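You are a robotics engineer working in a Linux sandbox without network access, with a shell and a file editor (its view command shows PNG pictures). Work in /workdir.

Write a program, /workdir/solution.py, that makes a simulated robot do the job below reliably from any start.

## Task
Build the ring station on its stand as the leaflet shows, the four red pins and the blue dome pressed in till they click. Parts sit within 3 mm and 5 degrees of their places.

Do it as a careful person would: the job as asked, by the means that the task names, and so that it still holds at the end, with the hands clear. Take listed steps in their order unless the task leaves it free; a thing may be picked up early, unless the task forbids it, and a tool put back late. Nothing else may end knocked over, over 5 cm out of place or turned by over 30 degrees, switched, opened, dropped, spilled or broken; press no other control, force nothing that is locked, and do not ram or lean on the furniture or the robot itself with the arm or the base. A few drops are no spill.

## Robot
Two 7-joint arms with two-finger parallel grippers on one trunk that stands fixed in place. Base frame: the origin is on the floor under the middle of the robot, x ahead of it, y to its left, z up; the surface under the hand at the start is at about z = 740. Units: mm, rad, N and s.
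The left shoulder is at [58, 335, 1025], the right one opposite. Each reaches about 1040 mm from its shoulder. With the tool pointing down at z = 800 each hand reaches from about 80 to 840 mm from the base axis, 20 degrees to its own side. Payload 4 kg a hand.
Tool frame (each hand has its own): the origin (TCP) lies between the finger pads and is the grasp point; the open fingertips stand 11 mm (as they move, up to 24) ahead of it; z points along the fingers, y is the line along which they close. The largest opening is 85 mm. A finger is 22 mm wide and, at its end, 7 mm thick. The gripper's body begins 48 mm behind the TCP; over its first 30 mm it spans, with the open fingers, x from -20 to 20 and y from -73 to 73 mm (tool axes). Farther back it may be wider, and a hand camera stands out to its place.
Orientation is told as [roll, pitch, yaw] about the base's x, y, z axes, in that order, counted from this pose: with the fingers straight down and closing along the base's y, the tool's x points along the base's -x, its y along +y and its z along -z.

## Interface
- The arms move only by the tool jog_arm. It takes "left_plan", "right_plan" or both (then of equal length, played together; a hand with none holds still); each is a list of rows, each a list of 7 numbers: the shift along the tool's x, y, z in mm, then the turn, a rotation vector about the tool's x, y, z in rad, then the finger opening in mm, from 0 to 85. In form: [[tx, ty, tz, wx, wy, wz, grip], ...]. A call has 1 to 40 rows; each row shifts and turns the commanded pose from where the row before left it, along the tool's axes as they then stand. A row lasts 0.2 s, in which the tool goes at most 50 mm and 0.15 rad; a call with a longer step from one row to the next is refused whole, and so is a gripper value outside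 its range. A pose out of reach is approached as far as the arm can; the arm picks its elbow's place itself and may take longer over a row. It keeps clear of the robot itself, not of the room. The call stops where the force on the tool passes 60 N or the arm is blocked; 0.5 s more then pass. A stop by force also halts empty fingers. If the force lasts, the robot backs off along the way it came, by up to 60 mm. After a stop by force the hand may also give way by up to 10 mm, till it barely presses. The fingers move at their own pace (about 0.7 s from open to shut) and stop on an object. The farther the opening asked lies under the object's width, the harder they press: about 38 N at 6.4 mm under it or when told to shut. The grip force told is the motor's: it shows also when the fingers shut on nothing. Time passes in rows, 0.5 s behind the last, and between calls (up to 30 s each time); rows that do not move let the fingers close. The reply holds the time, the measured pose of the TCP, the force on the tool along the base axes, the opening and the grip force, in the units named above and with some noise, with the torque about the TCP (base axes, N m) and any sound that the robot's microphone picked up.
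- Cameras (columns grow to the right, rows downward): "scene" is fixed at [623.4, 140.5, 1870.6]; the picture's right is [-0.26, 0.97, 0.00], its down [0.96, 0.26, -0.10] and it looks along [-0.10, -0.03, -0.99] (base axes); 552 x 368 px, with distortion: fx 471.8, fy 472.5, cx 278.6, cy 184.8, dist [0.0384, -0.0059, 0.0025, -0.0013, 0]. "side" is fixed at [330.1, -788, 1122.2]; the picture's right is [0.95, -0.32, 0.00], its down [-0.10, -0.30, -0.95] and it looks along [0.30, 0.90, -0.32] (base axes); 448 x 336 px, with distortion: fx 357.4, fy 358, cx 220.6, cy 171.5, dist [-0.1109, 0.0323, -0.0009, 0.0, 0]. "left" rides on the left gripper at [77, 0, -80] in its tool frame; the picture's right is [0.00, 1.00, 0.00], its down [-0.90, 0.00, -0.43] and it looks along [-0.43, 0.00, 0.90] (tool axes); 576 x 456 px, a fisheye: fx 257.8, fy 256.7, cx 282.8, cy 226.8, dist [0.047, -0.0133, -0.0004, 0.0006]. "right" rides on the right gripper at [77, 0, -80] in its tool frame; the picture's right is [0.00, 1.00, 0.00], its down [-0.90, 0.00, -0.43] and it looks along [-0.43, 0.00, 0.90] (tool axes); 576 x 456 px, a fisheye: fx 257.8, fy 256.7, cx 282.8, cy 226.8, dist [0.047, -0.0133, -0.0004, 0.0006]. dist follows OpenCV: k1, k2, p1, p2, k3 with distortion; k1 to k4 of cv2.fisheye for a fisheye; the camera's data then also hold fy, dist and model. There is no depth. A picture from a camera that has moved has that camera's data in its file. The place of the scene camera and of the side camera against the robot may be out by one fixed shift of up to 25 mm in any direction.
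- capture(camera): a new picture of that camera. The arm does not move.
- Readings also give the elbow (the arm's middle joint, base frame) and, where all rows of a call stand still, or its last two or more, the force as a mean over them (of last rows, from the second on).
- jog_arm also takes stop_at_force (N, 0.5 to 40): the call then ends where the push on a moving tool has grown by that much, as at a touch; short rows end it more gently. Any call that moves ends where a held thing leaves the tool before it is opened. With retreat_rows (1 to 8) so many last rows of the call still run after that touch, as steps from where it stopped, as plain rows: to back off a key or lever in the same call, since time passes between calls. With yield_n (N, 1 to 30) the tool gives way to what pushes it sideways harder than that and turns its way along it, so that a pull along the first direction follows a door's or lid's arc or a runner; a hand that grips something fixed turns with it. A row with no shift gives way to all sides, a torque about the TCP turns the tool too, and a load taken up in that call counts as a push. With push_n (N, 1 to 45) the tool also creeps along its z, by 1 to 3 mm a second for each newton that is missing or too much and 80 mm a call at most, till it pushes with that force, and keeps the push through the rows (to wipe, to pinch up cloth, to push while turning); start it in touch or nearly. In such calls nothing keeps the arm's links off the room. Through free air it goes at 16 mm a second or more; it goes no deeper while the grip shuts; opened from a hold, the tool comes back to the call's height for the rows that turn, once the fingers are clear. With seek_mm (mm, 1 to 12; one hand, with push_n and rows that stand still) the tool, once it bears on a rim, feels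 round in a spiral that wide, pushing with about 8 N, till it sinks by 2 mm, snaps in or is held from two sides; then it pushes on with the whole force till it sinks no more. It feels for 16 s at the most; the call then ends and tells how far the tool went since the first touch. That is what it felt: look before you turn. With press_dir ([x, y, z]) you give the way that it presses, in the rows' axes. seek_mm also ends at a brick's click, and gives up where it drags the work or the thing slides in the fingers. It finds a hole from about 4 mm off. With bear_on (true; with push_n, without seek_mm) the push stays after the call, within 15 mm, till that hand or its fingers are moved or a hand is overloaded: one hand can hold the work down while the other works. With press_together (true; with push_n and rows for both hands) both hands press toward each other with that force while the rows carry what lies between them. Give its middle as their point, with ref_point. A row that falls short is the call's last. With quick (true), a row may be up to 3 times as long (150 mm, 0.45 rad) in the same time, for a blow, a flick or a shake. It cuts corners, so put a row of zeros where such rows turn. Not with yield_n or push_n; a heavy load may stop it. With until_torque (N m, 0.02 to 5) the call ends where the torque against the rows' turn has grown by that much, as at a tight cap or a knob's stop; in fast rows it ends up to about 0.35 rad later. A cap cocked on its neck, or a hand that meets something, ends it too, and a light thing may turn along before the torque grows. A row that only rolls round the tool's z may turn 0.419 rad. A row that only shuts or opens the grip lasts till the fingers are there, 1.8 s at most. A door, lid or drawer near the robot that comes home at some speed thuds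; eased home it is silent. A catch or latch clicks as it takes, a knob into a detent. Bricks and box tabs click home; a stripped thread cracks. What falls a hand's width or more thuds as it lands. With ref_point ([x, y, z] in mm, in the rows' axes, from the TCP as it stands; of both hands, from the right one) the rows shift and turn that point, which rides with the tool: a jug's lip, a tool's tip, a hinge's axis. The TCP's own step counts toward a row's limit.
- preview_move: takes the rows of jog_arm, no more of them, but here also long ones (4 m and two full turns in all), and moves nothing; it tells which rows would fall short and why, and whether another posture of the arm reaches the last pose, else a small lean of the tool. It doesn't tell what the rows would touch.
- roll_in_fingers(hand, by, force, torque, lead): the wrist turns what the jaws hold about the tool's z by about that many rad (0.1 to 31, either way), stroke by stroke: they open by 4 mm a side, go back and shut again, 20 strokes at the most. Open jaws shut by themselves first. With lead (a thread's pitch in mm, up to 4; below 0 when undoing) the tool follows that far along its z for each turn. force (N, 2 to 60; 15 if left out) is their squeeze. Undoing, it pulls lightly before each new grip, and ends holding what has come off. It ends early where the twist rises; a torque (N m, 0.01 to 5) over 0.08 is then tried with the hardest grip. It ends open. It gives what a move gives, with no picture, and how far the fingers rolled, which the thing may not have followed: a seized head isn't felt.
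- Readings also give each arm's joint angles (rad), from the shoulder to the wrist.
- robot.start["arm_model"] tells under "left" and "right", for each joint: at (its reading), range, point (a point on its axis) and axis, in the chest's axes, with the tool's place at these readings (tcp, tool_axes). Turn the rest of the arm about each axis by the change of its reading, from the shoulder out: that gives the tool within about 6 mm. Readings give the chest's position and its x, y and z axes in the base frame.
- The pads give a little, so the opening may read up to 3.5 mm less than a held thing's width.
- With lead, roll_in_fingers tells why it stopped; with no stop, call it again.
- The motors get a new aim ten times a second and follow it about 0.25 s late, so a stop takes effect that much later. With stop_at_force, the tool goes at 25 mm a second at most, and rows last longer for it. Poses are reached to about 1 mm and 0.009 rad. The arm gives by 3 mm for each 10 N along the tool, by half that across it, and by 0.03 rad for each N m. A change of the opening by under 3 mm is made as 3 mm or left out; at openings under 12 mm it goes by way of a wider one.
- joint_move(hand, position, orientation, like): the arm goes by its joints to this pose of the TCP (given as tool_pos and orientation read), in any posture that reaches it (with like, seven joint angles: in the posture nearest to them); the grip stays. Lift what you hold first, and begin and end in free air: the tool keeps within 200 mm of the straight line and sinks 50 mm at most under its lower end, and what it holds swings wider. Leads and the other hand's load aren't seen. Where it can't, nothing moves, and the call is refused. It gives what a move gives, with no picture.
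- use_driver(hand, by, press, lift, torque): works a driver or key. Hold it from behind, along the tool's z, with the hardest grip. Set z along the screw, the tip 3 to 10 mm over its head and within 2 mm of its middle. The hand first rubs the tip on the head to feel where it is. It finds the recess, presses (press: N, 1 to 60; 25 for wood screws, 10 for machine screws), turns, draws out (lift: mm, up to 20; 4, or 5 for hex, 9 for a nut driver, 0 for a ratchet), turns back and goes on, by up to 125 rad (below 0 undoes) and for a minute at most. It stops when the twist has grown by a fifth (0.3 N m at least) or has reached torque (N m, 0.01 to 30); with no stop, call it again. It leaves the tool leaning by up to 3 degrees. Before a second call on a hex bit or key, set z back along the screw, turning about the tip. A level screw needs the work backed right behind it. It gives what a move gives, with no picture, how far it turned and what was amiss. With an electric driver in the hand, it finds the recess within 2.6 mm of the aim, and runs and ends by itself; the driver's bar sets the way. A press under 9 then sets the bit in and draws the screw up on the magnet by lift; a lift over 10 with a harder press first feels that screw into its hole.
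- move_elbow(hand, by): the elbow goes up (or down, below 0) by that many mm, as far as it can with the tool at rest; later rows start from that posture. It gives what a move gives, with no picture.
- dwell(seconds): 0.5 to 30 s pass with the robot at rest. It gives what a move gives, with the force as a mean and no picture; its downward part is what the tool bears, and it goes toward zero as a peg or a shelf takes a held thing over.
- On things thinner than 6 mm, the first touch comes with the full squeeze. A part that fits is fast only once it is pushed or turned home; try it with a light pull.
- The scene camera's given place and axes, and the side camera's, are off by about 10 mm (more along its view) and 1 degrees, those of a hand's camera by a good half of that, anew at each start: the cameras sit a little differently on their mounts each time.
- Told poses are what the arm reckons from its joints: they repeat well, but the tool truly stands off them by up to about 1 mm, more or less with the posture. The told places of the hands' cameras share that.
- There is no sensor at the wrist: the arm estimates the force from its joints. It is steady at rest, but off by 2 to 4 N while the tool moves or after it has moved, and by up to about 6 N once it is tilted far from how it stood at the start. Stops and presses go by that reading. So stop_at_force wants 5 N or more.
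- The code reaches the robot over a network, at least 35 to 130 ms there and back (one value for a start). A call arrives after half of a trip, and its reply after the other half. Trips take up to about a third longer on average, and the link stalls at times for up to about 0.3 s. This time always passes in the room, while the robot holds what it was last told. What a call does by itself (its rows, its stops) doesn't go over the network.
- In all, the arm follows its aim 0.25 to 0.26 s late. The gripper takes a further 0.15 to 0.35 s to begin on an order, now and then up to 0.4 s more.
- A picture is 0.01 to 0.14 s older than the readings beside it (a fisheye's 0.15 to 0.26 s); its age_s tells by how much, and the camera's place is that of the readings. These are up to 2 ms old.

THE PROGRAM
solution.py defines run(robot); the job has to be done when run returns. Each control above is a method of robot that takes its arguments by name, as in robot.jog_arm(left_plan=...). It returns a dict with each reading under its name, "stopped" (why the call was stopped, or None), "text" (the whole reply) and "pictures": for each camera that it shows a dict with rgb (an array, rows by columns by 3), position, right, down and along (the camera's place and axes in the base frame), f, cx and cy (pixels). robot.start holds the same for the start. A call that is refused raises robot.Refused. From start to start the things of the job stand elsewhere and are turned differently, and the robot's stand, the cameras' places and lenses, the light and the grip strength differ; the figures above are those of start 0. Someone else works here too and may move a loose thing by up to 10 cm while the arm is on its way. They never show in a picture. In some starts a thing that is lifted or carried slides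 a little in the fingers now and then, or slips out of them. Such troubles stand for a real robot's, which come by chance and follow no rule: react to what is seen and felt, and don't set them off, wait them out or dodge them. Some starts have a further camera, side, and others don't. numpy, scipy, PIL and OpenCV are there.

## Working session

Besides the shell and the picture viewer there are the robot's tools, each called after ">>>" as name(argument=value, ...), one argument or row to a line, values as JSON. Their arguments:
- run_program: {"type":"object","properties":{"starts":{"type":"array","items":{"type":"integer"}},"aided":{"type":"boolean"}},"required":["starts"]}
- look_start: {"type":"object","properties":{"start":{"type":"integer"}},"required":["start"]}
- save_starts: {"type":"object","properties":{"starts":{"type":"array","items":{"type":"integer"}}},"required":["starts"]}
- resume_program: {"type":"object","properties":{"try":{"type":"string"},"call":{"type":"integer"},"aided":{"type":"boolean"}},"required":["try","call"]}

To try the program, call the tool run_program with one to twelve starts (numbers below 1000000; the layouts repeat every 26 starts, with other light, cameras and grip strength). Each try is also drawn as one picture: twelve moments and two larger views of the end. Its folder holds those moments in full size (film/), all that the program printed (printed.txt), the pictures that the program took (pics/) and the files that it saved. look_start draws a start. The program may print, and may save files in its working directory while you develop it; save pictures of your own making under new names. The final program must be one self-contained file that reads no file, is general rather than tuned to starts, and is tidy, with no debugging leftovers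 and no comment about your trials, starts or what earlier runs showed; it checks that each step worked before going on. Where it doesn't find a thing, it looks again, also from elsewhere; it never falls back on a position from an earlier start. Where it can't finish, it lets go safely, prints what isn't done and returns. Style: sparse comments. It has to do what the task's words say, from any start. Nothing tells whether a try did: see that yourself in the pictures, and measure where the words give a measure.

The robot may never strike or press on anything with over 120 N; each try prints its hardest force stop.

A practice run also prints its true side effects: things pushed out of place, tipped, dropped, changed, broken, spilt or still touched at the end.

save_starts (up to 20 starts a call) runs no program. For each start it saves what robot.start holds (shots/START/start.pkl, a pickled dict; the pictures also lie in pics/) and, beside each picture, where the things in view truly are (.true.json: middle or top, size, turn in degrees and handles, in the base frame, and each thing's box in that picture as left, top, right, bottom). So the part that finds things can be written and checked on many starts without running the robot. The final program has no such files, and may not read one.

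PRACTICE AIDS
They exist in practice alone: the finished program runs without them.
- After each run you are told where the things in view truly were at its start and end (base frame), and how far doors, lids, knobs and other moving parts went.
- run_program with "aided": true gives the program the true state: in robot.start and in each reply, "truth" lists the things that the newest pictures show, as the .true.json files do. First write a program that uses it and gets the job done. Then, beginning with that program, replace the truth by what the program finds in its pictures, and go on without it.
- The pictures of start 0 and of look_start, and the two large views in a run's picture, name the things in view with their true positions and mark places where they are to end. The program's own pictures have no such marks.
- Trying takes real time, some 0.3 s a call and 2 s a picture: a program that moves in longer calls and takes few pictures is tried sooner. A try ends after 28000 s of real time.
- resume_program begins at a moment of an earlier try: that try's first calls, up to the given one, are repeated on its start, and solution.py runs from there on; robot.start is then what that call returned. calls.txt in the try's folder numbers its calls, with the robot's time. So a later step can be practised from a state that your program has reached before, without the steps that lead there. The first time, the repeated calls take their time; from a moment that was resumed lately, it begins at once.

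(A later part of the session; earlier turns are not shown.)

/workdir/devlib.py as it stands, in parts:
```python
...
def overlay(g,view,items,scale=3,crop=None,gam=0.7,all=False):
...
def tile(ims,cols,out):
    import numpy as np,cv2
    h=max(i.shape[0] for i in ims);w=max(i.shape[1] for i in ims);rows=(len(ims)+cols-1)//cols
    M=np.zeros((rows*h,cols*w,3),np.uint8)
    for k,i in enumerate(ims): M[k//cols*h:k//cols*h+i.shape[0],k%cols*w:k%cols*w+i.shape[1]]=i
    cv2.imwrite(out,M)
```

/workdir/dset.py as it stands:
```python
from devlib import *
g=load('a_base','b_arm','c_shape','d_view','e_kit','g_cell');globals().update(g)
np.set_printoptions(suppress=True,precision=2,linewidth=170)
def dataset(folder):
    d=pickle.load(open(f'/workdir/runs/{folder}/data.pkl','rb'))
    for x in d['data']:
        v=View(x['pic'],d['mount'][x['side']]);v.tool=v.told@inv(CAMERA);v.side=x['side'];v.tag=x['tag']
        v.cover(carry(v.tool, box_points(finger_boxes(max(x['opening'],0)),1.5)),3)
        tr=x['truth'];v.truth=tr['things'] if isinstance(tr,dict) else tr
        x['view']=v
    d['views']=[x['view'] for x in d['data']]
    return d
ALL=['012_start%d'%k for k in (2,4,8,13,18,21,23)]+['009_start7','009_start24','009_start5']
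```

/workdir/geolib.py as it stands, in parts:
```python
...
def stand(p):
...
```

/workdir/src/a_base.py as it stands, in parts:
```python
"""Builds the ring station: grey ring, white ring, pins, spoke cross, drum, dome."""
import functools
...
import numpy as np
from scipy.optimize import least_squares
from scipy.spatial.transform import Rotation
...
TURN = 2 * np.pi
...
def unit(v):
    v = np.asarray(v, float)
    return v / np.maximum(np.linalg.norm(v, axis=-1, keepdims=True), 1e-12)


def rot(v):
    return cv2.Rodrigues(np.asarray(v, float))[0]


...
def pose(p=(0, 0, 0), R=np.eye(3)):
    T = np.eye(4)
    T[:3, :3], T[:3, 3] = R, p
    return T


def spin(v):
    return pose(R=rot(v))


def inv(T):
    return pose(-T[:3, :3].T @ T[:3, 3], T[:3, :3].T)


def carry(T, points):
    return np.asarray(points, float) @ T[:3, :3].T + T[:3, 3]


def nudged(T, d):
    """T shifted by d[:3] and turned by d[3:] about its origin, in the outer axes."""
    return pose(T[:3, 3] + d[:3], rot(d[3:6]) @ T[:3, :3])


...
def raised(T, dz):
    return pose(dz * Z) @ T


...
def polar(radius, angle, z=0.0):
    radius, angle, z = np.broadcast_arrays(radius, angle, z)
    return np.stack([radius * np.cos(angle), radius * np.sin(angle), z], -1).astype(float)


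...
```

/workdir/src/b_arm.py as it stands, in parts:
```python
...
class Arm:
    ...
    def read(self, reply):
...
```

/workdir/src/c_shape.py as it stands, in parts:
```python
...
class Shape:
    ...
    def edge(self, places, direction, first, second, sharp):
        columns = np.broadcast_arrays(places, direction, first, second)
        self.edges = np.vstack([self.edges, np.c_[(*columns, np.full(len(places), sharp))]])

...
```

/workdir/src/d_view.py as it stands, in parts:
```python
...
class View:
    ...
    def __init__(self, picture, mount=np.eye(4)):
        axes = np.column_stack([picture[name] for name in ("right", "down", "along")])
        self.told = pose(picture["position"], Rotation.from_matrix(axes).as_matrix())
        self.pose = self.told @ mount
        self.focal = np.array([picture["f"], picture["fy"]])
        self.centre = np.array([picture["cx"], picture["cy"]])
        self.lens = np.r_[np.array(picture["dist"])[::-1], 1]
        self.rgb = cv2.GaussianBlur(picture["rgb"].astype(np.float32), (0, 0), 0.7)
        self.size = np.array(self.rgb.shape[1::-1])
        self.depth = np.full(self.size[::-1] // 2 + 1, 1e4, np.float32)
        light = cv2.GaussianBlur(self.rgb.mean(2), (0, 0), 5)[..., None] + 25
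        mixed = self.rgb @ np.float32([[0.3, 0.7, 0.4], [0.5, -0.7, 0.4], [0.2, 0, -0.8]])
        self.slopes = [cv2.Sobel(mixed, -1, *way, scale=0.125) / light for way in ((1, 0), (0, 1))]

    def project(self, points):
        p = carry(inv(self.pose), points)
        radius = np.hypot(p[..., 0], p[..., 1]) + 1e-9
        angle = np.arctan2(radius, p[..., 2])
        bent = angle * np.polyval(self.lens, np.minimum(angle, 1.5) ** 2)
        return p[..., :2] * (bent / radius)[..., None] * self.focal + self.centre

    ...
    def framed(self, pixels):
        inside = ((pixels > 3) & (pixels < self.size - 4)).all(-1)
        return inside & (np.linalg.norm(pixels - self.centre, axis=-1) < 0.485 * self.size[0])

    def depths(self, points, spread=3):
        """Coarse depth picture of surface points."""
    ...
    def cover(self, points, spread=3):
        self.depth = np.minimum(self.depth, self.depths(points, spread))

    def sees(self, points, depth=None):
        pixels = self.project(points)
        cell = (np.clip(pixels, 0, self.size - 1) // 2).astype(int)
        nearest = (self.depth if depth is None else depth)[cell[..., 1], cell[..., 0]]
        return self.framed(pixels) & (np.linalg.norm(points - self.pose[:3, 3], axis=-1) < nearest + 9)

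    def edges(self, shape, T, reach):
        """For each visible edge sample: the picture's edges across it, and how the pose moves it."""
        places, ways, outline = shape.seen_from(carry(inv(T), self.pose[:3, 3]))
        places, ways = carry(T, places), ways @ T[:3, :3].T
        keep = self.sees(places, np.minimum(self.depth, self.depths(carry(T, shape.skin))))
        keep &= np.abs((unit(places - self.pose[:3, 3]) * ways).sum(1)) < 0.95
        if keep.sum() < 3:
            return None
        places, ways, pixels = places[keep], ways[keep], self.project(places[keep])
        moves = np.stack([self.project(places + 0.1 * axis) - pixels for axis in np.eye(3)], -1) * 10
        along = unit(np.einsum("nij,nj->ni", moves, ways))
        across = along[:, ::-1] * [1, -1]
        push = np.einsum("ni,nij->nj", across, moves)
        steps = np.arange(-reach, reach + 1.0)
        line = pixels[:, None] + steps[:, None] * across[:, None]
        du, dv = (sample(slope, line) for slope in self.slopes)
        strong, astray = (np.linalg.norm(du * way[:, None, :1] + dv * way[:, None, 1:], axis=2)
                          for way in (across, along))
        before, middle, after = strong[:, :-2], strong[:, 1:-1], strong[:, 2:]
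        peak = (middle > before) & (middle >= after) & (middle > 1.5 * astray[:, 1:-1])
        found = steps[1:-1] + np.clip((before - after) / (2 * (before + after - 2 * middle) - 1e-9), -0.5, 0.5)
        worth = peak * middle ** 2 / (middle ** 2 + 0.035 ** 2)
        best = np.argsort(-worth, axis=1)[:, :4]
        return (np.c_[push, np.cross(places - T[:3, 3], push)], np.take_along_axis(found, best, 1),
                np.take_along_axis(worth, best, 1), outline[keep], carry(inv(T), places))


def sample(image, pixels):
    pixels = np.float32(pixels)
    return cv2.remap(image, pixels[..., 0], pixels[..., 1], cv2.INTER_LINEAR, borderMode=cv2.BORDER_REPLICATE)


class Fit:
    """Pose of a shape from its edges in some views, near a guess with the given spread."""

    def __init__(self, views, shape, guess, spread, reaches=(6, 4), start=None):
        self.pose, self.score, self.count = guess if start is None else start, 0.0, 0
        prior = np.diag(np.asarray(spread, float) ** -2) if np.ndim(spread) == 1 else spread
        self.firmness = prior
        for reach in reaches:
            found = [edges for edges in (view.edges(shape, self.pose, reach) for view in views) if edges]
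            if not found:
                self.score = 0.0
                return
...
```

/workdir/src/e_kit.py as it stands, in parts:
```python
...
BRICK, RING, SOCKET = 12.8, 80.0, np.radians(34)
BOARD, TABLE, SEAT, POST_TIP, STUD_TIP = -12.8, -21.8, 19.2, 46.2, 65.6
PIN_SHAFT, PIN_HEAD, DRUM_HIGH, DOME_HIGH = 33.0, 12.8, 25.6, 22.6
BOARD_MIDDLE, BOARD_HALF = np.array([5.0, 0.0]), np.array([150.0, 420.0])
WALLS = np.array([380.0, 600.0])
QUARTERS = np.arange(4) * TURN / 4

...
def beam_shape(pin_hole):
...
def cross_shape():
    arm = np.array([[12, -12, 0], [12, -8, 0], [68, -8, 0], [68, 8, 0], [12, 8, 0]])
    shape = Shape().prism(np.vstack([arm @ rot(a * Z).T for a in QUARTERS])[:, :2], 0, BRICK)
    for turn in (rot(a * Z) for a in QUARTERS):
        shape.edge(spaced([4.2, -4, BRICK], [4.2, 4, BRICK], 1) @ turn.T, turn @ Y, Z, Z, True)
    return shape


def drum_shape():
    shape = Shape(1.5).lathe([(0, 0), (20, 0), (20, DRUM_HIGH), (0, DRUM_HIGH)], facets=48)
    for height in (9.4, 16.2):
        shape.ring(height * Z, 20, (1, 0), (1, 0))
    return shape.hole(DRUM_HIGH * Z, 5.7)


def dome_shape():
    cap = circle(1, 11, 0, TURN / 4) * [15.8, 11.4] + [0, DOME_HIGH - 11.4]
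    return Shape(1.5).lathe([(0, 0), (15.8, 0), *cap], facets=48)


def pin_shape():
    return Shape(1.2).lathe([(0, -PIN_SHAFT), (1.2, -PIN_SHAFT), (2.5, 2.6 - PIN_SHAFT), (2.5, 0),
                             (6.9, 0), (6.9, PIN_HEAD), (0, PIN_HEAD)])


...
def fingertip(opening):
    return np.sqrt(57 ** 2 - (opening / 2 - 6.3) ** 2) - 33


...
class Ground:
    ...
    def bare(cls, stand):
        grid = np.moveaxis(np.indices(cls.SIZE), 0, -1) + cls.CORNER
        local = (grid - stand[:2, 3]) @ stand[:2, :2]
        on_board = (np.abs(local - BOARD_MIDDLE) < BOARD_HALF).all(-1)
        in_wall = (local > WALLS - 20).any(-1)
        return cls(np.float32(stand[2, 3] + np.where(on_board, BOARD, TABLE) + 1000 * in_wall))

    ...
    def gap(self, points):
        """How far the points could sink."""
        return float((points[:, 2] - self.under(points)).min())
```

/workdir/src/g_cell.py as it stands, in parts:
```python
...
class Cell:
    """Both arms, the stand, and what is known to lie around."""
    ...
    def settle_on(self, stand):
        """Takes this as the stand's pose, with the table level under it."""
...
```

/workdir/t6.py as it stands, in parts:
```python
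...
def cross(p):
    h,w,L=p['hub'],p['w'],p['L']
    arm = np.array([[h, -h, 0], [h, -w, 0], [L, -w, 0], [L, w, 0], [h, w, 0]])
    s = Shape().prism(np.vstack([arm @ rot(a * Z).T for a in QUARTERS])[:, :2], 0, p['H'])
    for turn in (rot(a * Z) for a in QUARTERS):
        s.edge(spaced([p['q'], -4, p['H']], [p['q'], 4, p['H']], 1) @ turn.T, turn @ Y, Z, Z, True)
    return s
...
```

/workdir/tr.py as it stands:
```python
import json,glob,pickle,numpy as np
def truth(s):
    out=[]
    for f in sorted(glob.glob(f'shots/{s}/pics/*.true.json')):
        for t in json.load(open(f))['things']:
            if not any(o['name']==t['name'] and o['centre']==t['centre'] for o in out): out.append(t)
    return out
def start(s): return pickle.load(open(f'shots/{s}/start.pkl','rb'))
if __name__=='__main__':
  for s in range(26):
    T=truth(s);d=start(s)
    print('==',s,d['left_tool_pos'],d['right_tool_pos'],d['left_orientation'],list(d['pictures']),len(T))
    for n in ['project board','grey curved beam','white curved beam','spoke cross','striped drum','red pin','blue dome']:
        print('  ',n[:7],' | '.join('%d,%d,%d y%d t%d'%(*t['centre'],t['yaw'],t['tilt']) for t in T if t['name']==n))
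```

```bash
cd /workdir; python - <<'EOF'
s=open('src/d_view.py').read()
s=s.replace('''    def edges(self, shape, T, reach):''','''    def tints(self, points):
        """Blueness, lack of green and brightness at the points, all as logarithms."""
        red, green, blue = np.log(sample(self.rgb, self.project(points)[None])[0] + 8).T
        return np.stack([blue - red, (red + blue) / 2 - green, green], -1) - self.balance

    def edges(self, shape, T, reach):''')
s=s.replace('''        self.size = np.array(''','''        self.balance = np.zeros(3)
        self.size = np.array(''')
s=s.replace('''def sample(image, pixels):
    pixels = np.float32(pixels)
    return cv2.remap(image, pixels[..., 0], pixels[..., 1], cv2.INTER_LINEAR, borderMode=cv2.BORDER_REPLICATE)
''','''def sample(image, pixels):
    return np.stack([map_coordinates(image[..., i], [pixels[..., 1], pixels[..., 0]], order=1, mode="nearest")
                     for i in range(3)], -1)


def ramp(value, low, high):
    return np.clip((value - low) / (high - low), 0, 1)


def paints(tints):
    """How grey or white, how red and how blue; the tints count from the plate's."""
    blueness, no_green = tints[..., 0], tints[..., 1]
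    return np.stack([ramp(blueness, -0.58, -0.42) * ramp(blueness, 0.5, 0.3) * ramp(abs(no_green), 0.17, 0.09),
                     ramp(no_green, 0.04, 0.16) * ramp(blueness, -0.3, -0.6),
                     ramp(blueness, 0.3, 0.55) * ramp(no_green, -0.45, -0.3)], -1)
''').replace("self.project(points)[None])[0] + 8","self.project(points)) + 8")
open('src/d_view.py','w').write(s)
s=open('src/a_base.py').read()
s=s.replace("from scipy.optimize","from scipy.ndimage import map_coordinates\nfrom scipy.optimize")
open('src/a_base.py','w').write(s)
EOF
cat > src/f_kind.py <<'EOF'
# ---------------------------------------------------------------- kinds of parts

PLAIN, RED, BLUE = range(3)


class Grasp:
    """The hand's pose on a part: closing along `across`, leaning by `pitch`, its lowest corner over `point`."""

    def __init__(self, point, across, pitch, width, cost, bias=10, frame=np.eye(4)):
        axes = rot(pitch * across) @ np.column_stack([np.cross(Z, across), across, -Z])
        tip = point + 11 * abs(np.sin(pitch)) * Z - bias * pitch * np.cos(pitch) * np.cross(across, Z)
        self.pose = frame @ pose(tip - fingertip(width) * axes[:, 2], axes)
        self.width, self.cost = width, cost


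class Kind:
    """A sort of part: its looks, how it may be taken and where it goes."""

    def __init__(self, name, shape, paint, order, places, entry, grasps, lying=np.eye(4), proud=0.0, clicks=False):
        self.name, self.shape, self.paint, self.places, self.grasps = name, shape, paint, places, grasps
        self.turns = [spin(TURN * i / order * Z) for i in range(order)]
        self.entry, self.proud, self.clicks = entry, proud, clicks
        self.count = len(places)
        self.lying = raised(lying, -carry(lying, shape.skin)[:, 2].min())
        self.reach = np.linalg.norm(shape.skin, axis=1).max()
        upright = self.lying[2, 2] > 0.9
        self.yaws = [0.0] if upright and order > 4 else np.arange(0, TURN / (order if upright else 1), TURN / 48)


def beam_kind(name, pin_hole, first, height):
    grasps = [Grasp(polar(RING - 0.4, angle, 2) - RING * X, flip * polar(1, angle), pitch, 16.8,
                    3 * abs(angle) + 4 * pitch ** 2)
              for angle in (0, -0.14, 0.14, -0.6, 0.6) for pitch in (0, -0.3, 0.3, -0.55, 0.55) for flip in (1, -1)]
    places = [pose(polar(RING, angle, height), rot(angle * Z)) for angle in QUARTERS + first]
    kind = Kind(name, beam_shape(pin_hole), PLAIN, 1, places, POST_TIP - height, grasps)
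    kind.pin_hole = pin_hole
    return kind


def round_grasps(width, height):
    return [Grasp(height * Z, Y, pitch, width, 4 * pitch ** 2) for pitch in (0, -0.25, 0.25, -0.45, 0.45)]


def make_kinds():
    on_side = spin(-TURN / 4 * Y)
    pin_grasps = [Grasp(np.array([-PIN_HEAD / 2, 0, -5.2]), flip * Y, pitch, 13.8, pitch ** 2, 14, inv(on_side))
                  for pitch in (0, -0.35, 0.35, -0.6, 0.6, -0.78, 0.78, -0.95, 0.95) for flip in (1, -1)]
    cross_grasps = [Grasp(np.array([along, 0, 2]), flip * Y, pitch, 16, 4 * pitch ** 2 + along / 30 + (flip < 0))
                    for along in (30, 50) for pitch in (0, -0.3, 0.3, -0.5, 0.5) for flip in (1, -1)]
    sockets = [pose(at) for at in polar(RING, QUARTERS + SOCKET, SEAT + 2 * BRICK)]
    return [beam_kind("grey beam", SOCKET - TURN / 8, TURN / 8, SEAT),
            beam_kind("white beam", SOCKET, 0, SEAT + BRICK),
            Kind("red pin", pin_shape(), RED, 24, sockets, PIN_SHAFT, pin_grasps, on_side, 14, True),
            Kind("spoke cross", cross_shape(), PLAIN, 4, [pose(SEAT * Z)], STUD_TIP - SEAT, cross_grasps),
            Kind("drum", drum_shape(), PLAIN, 16, [pose((SEAT + BRICK) * Z)], STUD_TIP - SEAT - BRICK,
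                 round_grasps(40, 5)),
            Kind("blue dome", dome_shape(), BLUE, 16, [pose((SEAT + BRICK + DRUM_HIGH) * Z)], 8,
                 round_grasps(31.6, 2), clicks=True)]


class Part:
    def __init__(self, kind, T):
        self.kind, self.pose = kind, T

    @property
    def middle(self):
        return carry(self.pose, self.kind.shape.skin.mean(0))

    @property
    def skin(self):
        return carry(self.pose, self.kind.shape.skin)


EOF
cat > src/h_eyes.py <<'EOF'
# ---------------------------------------------------------------- finding parts

def tints_on(views, part):
    """The tints of the part's surface wherever the views show it."""
    skin, found = part.skin, [np.zeros((0, 3))]
    for view in views:
        own = view.depths(skin, 1)
        inner = cv2.erode(np.uint8(cv2.erode(own, np.ones((2, 2))) < 1e4), np.ones((2, 2)))
        shown = skin[view.sees(skin, np.where(inner, np.minimum(view.depth, own - 7), 0))]
        found.append(view.tints(shown))
    return np.vstack(found)


def verdict(views, kind, fit):
    """How well a fit explains the views, by edges and by colour."""
    tints = tints_on(views, Part(kind, fit.pose))
    if len(tints) < 10 or fit.count < 20:
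        return 0.0
    return fit.score * float(ramp(paints(tints)[:, kind.paint].mean(), 0.1, 0.45))


def best_views(views, point, most=3):
    def slant(view):
        ray = view.pose[:3, 3] - point
        return np.linalg.norm(ray) * (np.linalg.norm(ray) / ray[2]) ** 2 * (1 if view.sees(point) else 2)
    views = sorted((view for view in views if view.framed(view.project(point))), key=slant)
    return [view for view in views[:most] if slant(view) < 2.5 * slant(views[0])]


class Overview:
    """The paints on the table from above, put together from some views."""
    CELL = 2.5

    def __init__(self, views, cell):
        self.views, self.floor = views, cell.floor
        ticks = [np.arange(low, high, self.CELL) for low, high in zip(*(cell.stand[:2, 3] + TABLE_SPAN))]
        self.grid = np.dstack([*np.meshgrid(*ticks, indexing="ij"), np.zeros([len(t) for t in ticks])])
        self.grid[..., 2] = cv2.GaussianBlur(np.minimum(cell.floor.under(self.grid), cell.stand[2, 3]), (0, 0), 3) + 11
        self.paints, total = np.zeros_like(self.grid), np.full(self.grid.shape[:2], 1e-12)
        for view in views:
            ray = view.pose[:3, 3] - self.grid
            distance = np.linalg.norm(ray, axis=2)
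            shown = ray[..., 2] > 0.5 * distance
            shown[shown] = view.sees(self.grid[shown], view.depth - 9)
            weight = (ray[shown, 2] / distance[shown]) ** 8 / distance[shown] ** 2
            self.paints[shown] += weight[:, None] * paints(view.tints(self.grid[shown]))
            total[shown] += weight
        self.paints = np.float32(self.paints / total[..., None])

    def footprint(self, points, corner, size, widen=1):
        cells = np.round((points[:, :2] - corner) / self.CELL).astype(int)
        mask = np.zeros(size, np.uint8)
        mask[tuple(np.clip(cells, 0, np.array(size) - 1).T)] = 1
        return cv2.dilate(mask, np.ones((widen, widen), np.uint8)) > 0

    def erase(self, points):
        self.paints[self.footprint(points, self.grid[0, 0, :2], self.grid.shape[:2], 5)] = 0

    def hints(self, kind, lying):
        """Poses at which the paint has the part's outline, the likeliest first."""
        half = int(kind.reach / self.CELL) + 5
        paint, poses, answers = self.paints[..., kind.paint], [], []
        for yaw in kind.yaws:
            poses.append(spin(yaw * Z) @ lying)
            inside, near, far = (self.footprint(carry(poses[-1], kind.shape.skin), -half * self.CELL,
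                                                (2 * half + 1,) * 2, widen) for widen in (1, 3, 7))
            stencil = inside / inside.sum() - (far ^ near) / (far ^ near).sum()
            answers.append(cv2.filter2D(paint, -1, np.float32(stencil)))
        best, which = np.max(answers, 0), np.argmax(answers, 0)
        peaks = np.argwhere((best > 0.25) & (best == cv2.dilate(best, np.ones((7, 7), np.uint8))))
        for i, j in sorted(peaks, key=lambda peak: -best[tuple(peak)])[:24]:
            T = pose(self.grid[i, j]) @ poses[which[i, j]]
            covered = self.footprint(carry(T, kind.shape.skin), self.grid[0, 0, :2], self.grid.shape[:2])
            if self.paints[covered, kind.paint].mean() > 0.25:
                yield T

    def resting(self, kind, T):
        """The ways in which the part may rest there: flat, or tipped over the board's edge."""
        skin = carry(T, kind.shape.skin)
        under = self.floor.under(skin)
        if np.ptp(under) < 1:
            return [(raised(T, -self.floor.gap(skin)), [4, 4, 0.8, 0.015, 0.015, 0.15])]
        slope = np.linalg.lstsq(skin[:, :2] - skin[:, :2].mean(0), under - under.mean(), rcond=None)[0]
        axis = np.cross(unit([*slope, 0]), Z)
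        tipped = [nudged(T, np.r_[0, 0, 0, angle * axis]) for angle in (0, 0.15, 0.35)]
        return [(raised(P, -self.floor.gap(carry(P, kind.shape.skin))), [4, 4, 3, 0.1, 0.1, 0.15]) for P in tipped]

    def find(self, kind):
        """Yields parts of this outline, each with the views that show it."""
        for hint in self.hints(kind, kind.lying):
            views = best_views(self.views, hint[:3, 3])
            fits = [Fit(views, kind.shape, T, spread, (8, 5, 3)) for T, spread in self.resting(kind, hint)]
            fit = max(fits, key=lambda fit: fit.score)
            if verdict(views, kind, fit) > 0.45:
                part = Part(kind, fit.pose)
                part.score = verdict(views, kind, fit)  # DEV
                self.erase(part.skin)
                yield part, views


EOF
python - <<'EOF'
s=open('/workdir/src/e_kit.py').read()
s=s.replace("WALLS = np.array([380.0, 600.0])\n","TABLE_SPAN = np.array([[-425.0, -600.0], [380.0, 600.0]])\n").replace("in_wall = (local > WALLS - 20).any(-1)","in_wall = (local > TABLE_SPAN[1] - 20).any(-1)")
open('/workdir/src/e_kit.py','w').write(s)
s=open('/workdir/dset.py').read()
s=s.replace("'e_kit','g_cell')","'e_kit','f_kind','g_cell','h_eyes')")
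s+='''
from tr import start as start_of
class R: pass
def prepared(f):
    d=dataset(f);r=R();r.start=start_of(0);cell=Cell(r);cell.settle_on(d['stand']['right'])
    for side in('left','right'):
        P=carry(d['stand'][side],polar(45,np.arange(40)))
        bal=np.median(np.vstack([v.tints(P[v.sees(P)]) for v in d['views'] if v.side==side and v.tag=='calib']),0)
        for v in d['views']:
            if v.side==side: v.balance=bal;v.cover(cell.fixed,3)
    return d,cell
'''
open('/workdir/dset.py','w').write(s)
EOF
cat > t9.py <<'EOF'
from dset import *
K=make_kinds();names=dict(zip([k.name for k in K],['curved beam','curved beam','red pin','spoke cross','striped drum','blue dome']))
for f in (ALL if len(sys.argv)<2 else [ALL[int(a)] for a in sys.argv[1:]]):
    d,cell=prepared(f);t0=time.time()
    O=Overview([v for v in d['views'] if v.tag in('calib','survey')],cell);t1=time.time()
    cv2.imwrite('v/ov.png',np.uint8(255*np.clip(O.paints[::-1,::-1,[2,0,1]]+O.paints[::-1,::-1,:1]*[1,0,1],0,1)))
    out=[]
    for k in (K[3],K[0],K[4],K[5],K[2]):
        line=[]
        for p,vs in O.find(k):
            sk=k.shape.skin;c=carry(p.pose,(sk.min(0)+sk.max(0))/2)
            t=min([t for t in d['things'] if names[k.name] in t['name']],key=lambda t:np.linalg.norm(c-t['centre']))
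            e=np.linalg.norm(c-t['centre']);tilt=np.degrees(np.arccos(p.pose[2,2]))
            line.append('%.2f/%.1f/%d'%(p.score,e,abs(tilt-t['tilt']))+('%s%.1f'%(t['name'][0],np.median(tints_on(vs,p)[:,2])) if k is K[0] else ''))
        out.append(k.name[:4]+' '+' '.join(line))
    print(f[4:],'%.1f %.1f'%(t1-t0,time.time()-t1),' | '.join(out))
EOF
python t9.py
```

```text
start2 0.4 2.7 spok 0.80/1.7/0 | grey 0.79/2.2/0w0.8 0.74/1.3/0w0.7 0.81/1.4/0w0.8 0.77/1.6/0g-0.7 0.84/0.6/0g-0.4 0.89/0.9/0g-0.4 0.74/1.6/0w0.5 0.81/1.5/0g-0.2 | drum 0.80/1.4/0 | blue 0.91/1.7/0 | red  0.72/1.5/0 0.68/1.8/2 0.68/1.3/2 0.74/1.3/3
start4 0.5 2.8 spok 0.77/2.8/0 | grey 0.79/1.2/2w0.7 0.83/1.1/0w0.7 0.86/0.8/0w0.7 0.71/1.1/0g-0.7 0.78/1.1/0w0.7 0.78/1.9/0g-0.3 0.91/2.4/0g-0.2 0.81/2.5/0g-0.3 | drum 0.82/2.2/1 | blue 0.64/0.6/0 | red  0.78/1.1/0 0.71/0.9/0 0.75/0.9/0 0.74/1.0/0
start8 0.5 2.6 spok 0.70/2.2/0 | grey 0.87/2.0/4w0.8 0.77/2.7/0w0.7 0.79/1.9/2w0.6 0.82/1.6/0w0.8 0.82/1.2/1g-0.3 0.75/1.3/0g-0.2 0.83/0.6/0g-0.3 0.79/1.0/0g-0.5 | drum 0.74/1.0/2 | blue 0.89/0.5/0 | red  0.63/1.7/0 0.80/0.3/0 0.69/1.2/0 0.61/1.5/0
start13 0.4 3.0 spok 0.69/1.1/0 | grey 0.81/1.7/0w0.8 0.77/2.1/0w0.7 0.81/2.0/0w0.8 0.75/1.1/0g-0.1 0.79/1.3/0g-0.3 0.58/2.2/2w0.5 0.76/1.1/0g-0.5 0.81/2.1/0g-0.3 | drum 0.74/1.0/0 | blue 0.88/0.5/0 | red  0.77/1.0/0 0.79/1.7/2 0.75/1.0/1 0.65/1.1/0
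start18 0.4 2.7 spok 0.73/1.9/0 | grey 0.80/2.2/0w0.8 0.77/1.5/0w0.8 0.77/1.5/2g-0.3 0.76/0.4/0w0.7 0.70/2.3/1w0.5 0.71/1.8/1g-0.8 0.89/1.2/0g-0.3 0.79/1.1/0g-0.3 | drum 0.70/1.0/0 | blue 0.79/0.7/0 | red  0.77/0.8/0 0.79/1.1/1 0.74/1.4/0 0.71/2.0/0
start21 0.4 2.4 spok 0.79/1.6/0 | grey 0.78/1.8/0w0.8 0.84/0.8/0g-0.2 0.81/2.1/0w0.6 0.64/0.7/1w0.2 0.86/1.1/0w0.7 0.86/1.3/0g-0.5 0.90/0.7/0g-0.3 0.82/1.6/0g-0.3 | drum 0.91/1.0/2 | blue 0.55/0.6/0 | red  0.80/1.1/0 0.80/1.0/0 0.79/1.0/0 0.69/1.2/1
start23 0.5 2.5 spok 0.81/2.6/0 | grey 0.76/2.0/1w0.6 0.89/1.4/0w0.6 0.87/1.6/0w0.7 0.83/2.7/0w0.7 0.78/2.9/0g-0.4 0.69/2.5/1g0.0 0.87/2.1/0g-0.2 0.88/3.2/0g-0.1 | drum 0.75/1.6/0 | blue 0.73/0.5/0 | red  0.78/0.8/0 0.80/0.9/0 0.77/0.6/1 0.77/0.5/0
start7 0.4 2.8 spok 0.74/1.7/0 | grey 0.77/2.0/0w0.8 0.72/1.7/0w0.8 0.72/1.4/0w0.9 0.70/1.3/0w0.9 0.78/3.6/0g-0.3 0.68/1.0/0g-0.2 0.88/1.3/1g-0.4 0.77/1.6/0g-0.2 | drum 0.92/1.5/10 | blue 0.80/1.3/0 | red  0.73/1.4/0 0.71/1.8/0 0.74/2.0/0 0.65/1.0/0
start24 0.4 2.8 spok 0.79/1.4/0 | grey 0.74/1.9/0w0.7 0.72/2.0/3w0.7 0.77/0.4/0g-0.1 0.78/1.1/2w0.7 0.66/1.9/0w0.5 0.91/0.6/0g-0.1 0.69/2.5/0g-0.2 0.94/1.1/0g-0.2 | drum 0.90/0.9/0 | blue 0.96/1.2/0 | red  0.69/2.0/0 0.75/1.1/1 0.77/1.1/0 0.73/1.3/0
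start5 0.4 2.7 spok 0.66/1.4/0 | grey 0.69/1.1/1w0.7 0.71/2.0/0w0.6 0.66/1.9/2w0.7 0.70/2.2/5w0.7 0.76/0.9/0g-0.2 0.66/2.5/1g-0.1 0.69/1.2/0g-0.5 0.70/1.8/0g-0.2 | drum 0.77/1.7/0 | blue 0.46/1.0/0 | red  0.54/2.2/0 0.71/2.4/1 0.68/1.9/2 0.66/0.8/0
```

```bash
cd /workdir; cat > t10.py <<'EOF'
from dset import *
K=make_kinds()
def hole(vs,p,angle):
    out=[]
    for v in vs:
        P=carry(p.pose,polar(RING,angle+np.array([0,-.075,.075]),BRICK)-RING*X)
        if v.sees(P).all():
            b=v.tints(P)[:,2];out.append(min(b[1:])-b[0])
    return np.median(out) if out else 0
ims=[]
for f in ALL:
    d,cell=prepared(f)
    O=Overview([v for v in d['views'] if v.tag in('calib','survey')],cell)
    list(O.find(K[3]));line=[]
    for p,vs in O.find(K[0]):
        t=min([t for t in d['things'] if 'curved' in t['name']],key=lambda t:np.linalg.norm(p.middle-t['centre']))
        m=np.median(tints_on(vs,p),0)
        line.append('%s %.1f,%.1f[%.1f %.1f %.1f %.1f]'%(t['name'][0],m[0],m[2],*[hole(vs,p,np.radians(a)) for a in(-11,34,11,-34)]))
    print(' '.join(line))
    if f in('009_start5','012_start21','012_start4'):
        for p,vs in O.find(K[5]): ims+=[overlay(g,v,[(K[5].shape,p.pose)],5,(300,300)) for v in vs]
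tile(ims,5,'v/m.png')
EOF
python t10.py
```

```text
w -0.3,0.8[-0.0 1.9 -0.0 -0.0] w -0.3,0.7[-0.0 0.8 -0.0 -0.0] w -0.4,0.8[-0.0 0.4 -0.0 -0.0] g -0.0,-0.7[1.2 -0.0 -0.0 -0.1] g 0.1,-0.4[1.5 -0.0 -0.0 -0.0] g 0.1,-0.4[1.5 -0.0 -0.0 -0.0] w -0.4,0.5[-0.0 0.8 -0.0 -0.0] g 0.1,-0.2[1.3 -0.0 -0.0 -0.0]
w -0.3,0.7[-0.0 0.8 -0.0 -0.0] w -0.3,0.7[-0.0 1.2 -0.0 -0.0] w -0.3,0.7[-0.0 0.9 -0.0 -0.0] g -0.1,-0.7[1.2 -0.0 -0.0 -0.1] w -0.3,0.7[-0.0 1.1 -0.0 -0.0] g 0.0,-0.3[1.5 -0.0 -0.0 -0.0] g 0.0,-0.2[1.5 -0.0 -0.0 0.0] g 0.1,-0.3[1.5 -0.0 -0.0 -0.0]
w -0.3,0.8[-0.1 1.2 -0.0 -0.0] w -0.3,0.7[-0.0 1.3 -0.0 -0.0] w -0.3,0.6[-0.0 0.9 -0.0 -0.0] w -0.3,0.8[-0.0 1.7 0.0 0.0] g 0.1,-0.3[1.1 -0.0 -0.0 -0.0] g -0.1,-0.2[0.9 -0.0 -0.0 -0.0] g 0.1,-0.3[1.0 0.0 -0.0 -0.0] g 0.1,-0.5[1.2 -0.0 -0.1 -0.0]
w -0.2,0.8[-0.0 1.3 -0.0 0.0] w -0.2,0.7[-0.0 1.4 -0.0 -0.0] w -0.3,0.8[-0.0 0.8 -0.0 -0.0] g -0.1,-0.1[0.8 -0.0 0.0 0.0] g -0.1,-0.3[1.0 -0.0 0.0 -0.0] w -0.3,0.5[-0.1 1.0 -0.1 -0.0] g -0.0,-0.5[1.0 -0.0 0.0 -0.0] g 0.0,-0.3[1.3 -0.0 -0.0 -0.0]
w -0.3,0.8[-0.0 1.1 -0.0 -0.0] w -0.4,0.8[-0.0 0.7 -0.0 -0.0] g -0.0,-0.3[0.7 -0.0 -0.0 -0.0] w -0.4,0.7[-0.0 1.1 -0.0 -0.0] w -0.3,0.5[-0.0 1.2 0.0 0.0] g 0.0,-0.8[1.5 -0.0 -0.0 -0.1] g 0.1,-0.3[1.0 -0.0 0.0 -0.1] g 0.1,-0.3[1.1 -0.0 -0.0 -0.0]
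w -0.3,0.8[-0.0 1.8 0.0 -0.0] g -0.1,-0.2[1.1 -0.0 -0.0 -0.0] w -0.3,0.6[-0.0 1.5 -0.0 -0.0] w -0.4,0.2[-0.1 1.7 -0.1 0.0] w -0.4,0.7[-0.0 0.9 -0.0 -0.0] g 0.1,-0.5[1.5 -0.0 -0.0 -0.0] g 0.1,-0.3[1.3 -0.0 0.0 -0.0] g 0.1,-0.3[1.4 0.0 0.0 -0.0]
w -0.2,0.6[-0.0 1.6 0.0 -0.0] w -0.2,0.6[-0.0 1.1 -0.0 -0.0] w -0.2,0.7[-0.0 1.4 -0.0 -0.0] w -0.3,0.7[-0.0 1.3 -0.0 -0.0] g 0.0,-0.4[1.6 -0.0 0.0 -0.0] g -0.1,0.0[1.6 -0.0 -0.0 -0.0] g 0.0,-0.2[1.6 -0.0 -0.0 -0.0] g 0.0,-0.1[1.7 -0.0 -0.0 -0.0]
w -0.3,0.8[-0.0 1.8 0.0 -0.0] w -0.3,0.8[-0.0 2.2 -0.0 -0.0] w -0.3,0.9[-0.0 1.3 -0.0 -0.0] w -0.4,0.9[-0.0 0.7 -0.0 -0.0] g -0.0,-0.3[1.2 -0.0 -0.0 -0.0] g 0.0,-0.2[1.3 -0.0 -0.0 -0.0] g 0.1,-0.4[1.4 -0.1 -0.0 -0.0] g 0.1,-0.2[1.4 -0.0 -0.0 0.0]
w -0.2,0.7[0.0 1.4 -0.0 -0.0] w -0.2,0.7[0.0 0.8 -0.0 -0.0] g -0.1,-0.1[1.4 0.0 -0.0 -0.0] w -0.3,0.7[-0.0 0.6 -0.0 -0.0] w -0.3,0.5[-0.0 1.0 -0.0 -0.0] g 0.0,-0.1[1.9 0.0 -0.0 -0.0] g 0.0,-0.2[1.5 0.0 -0.0 -0.0] g 0.0,-0.2[0.0 -0.2 -0.1 0.0]
w -0.2,0.7[-0.0 1.5 -0.0 -0.0] w -0.2,0.6[-0.0 0.8 -0.0 -0.0] w -0.2,0.7[-0.0 1.1 0.0 0.0] w -0.3,0.7[0.0 1.1 -0.0 -0.0] g 0.0,-0.2[1.8 -0.0 -0.0 0.0] g -0.0,-0.1[1.3 -0.0 -0.0 -0.0] g -0.0,-0.5[1.2 -0.0 -0.0 -0.0] g -0.0,-0.2[1.2 0.0 0.0 -0.0]
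```

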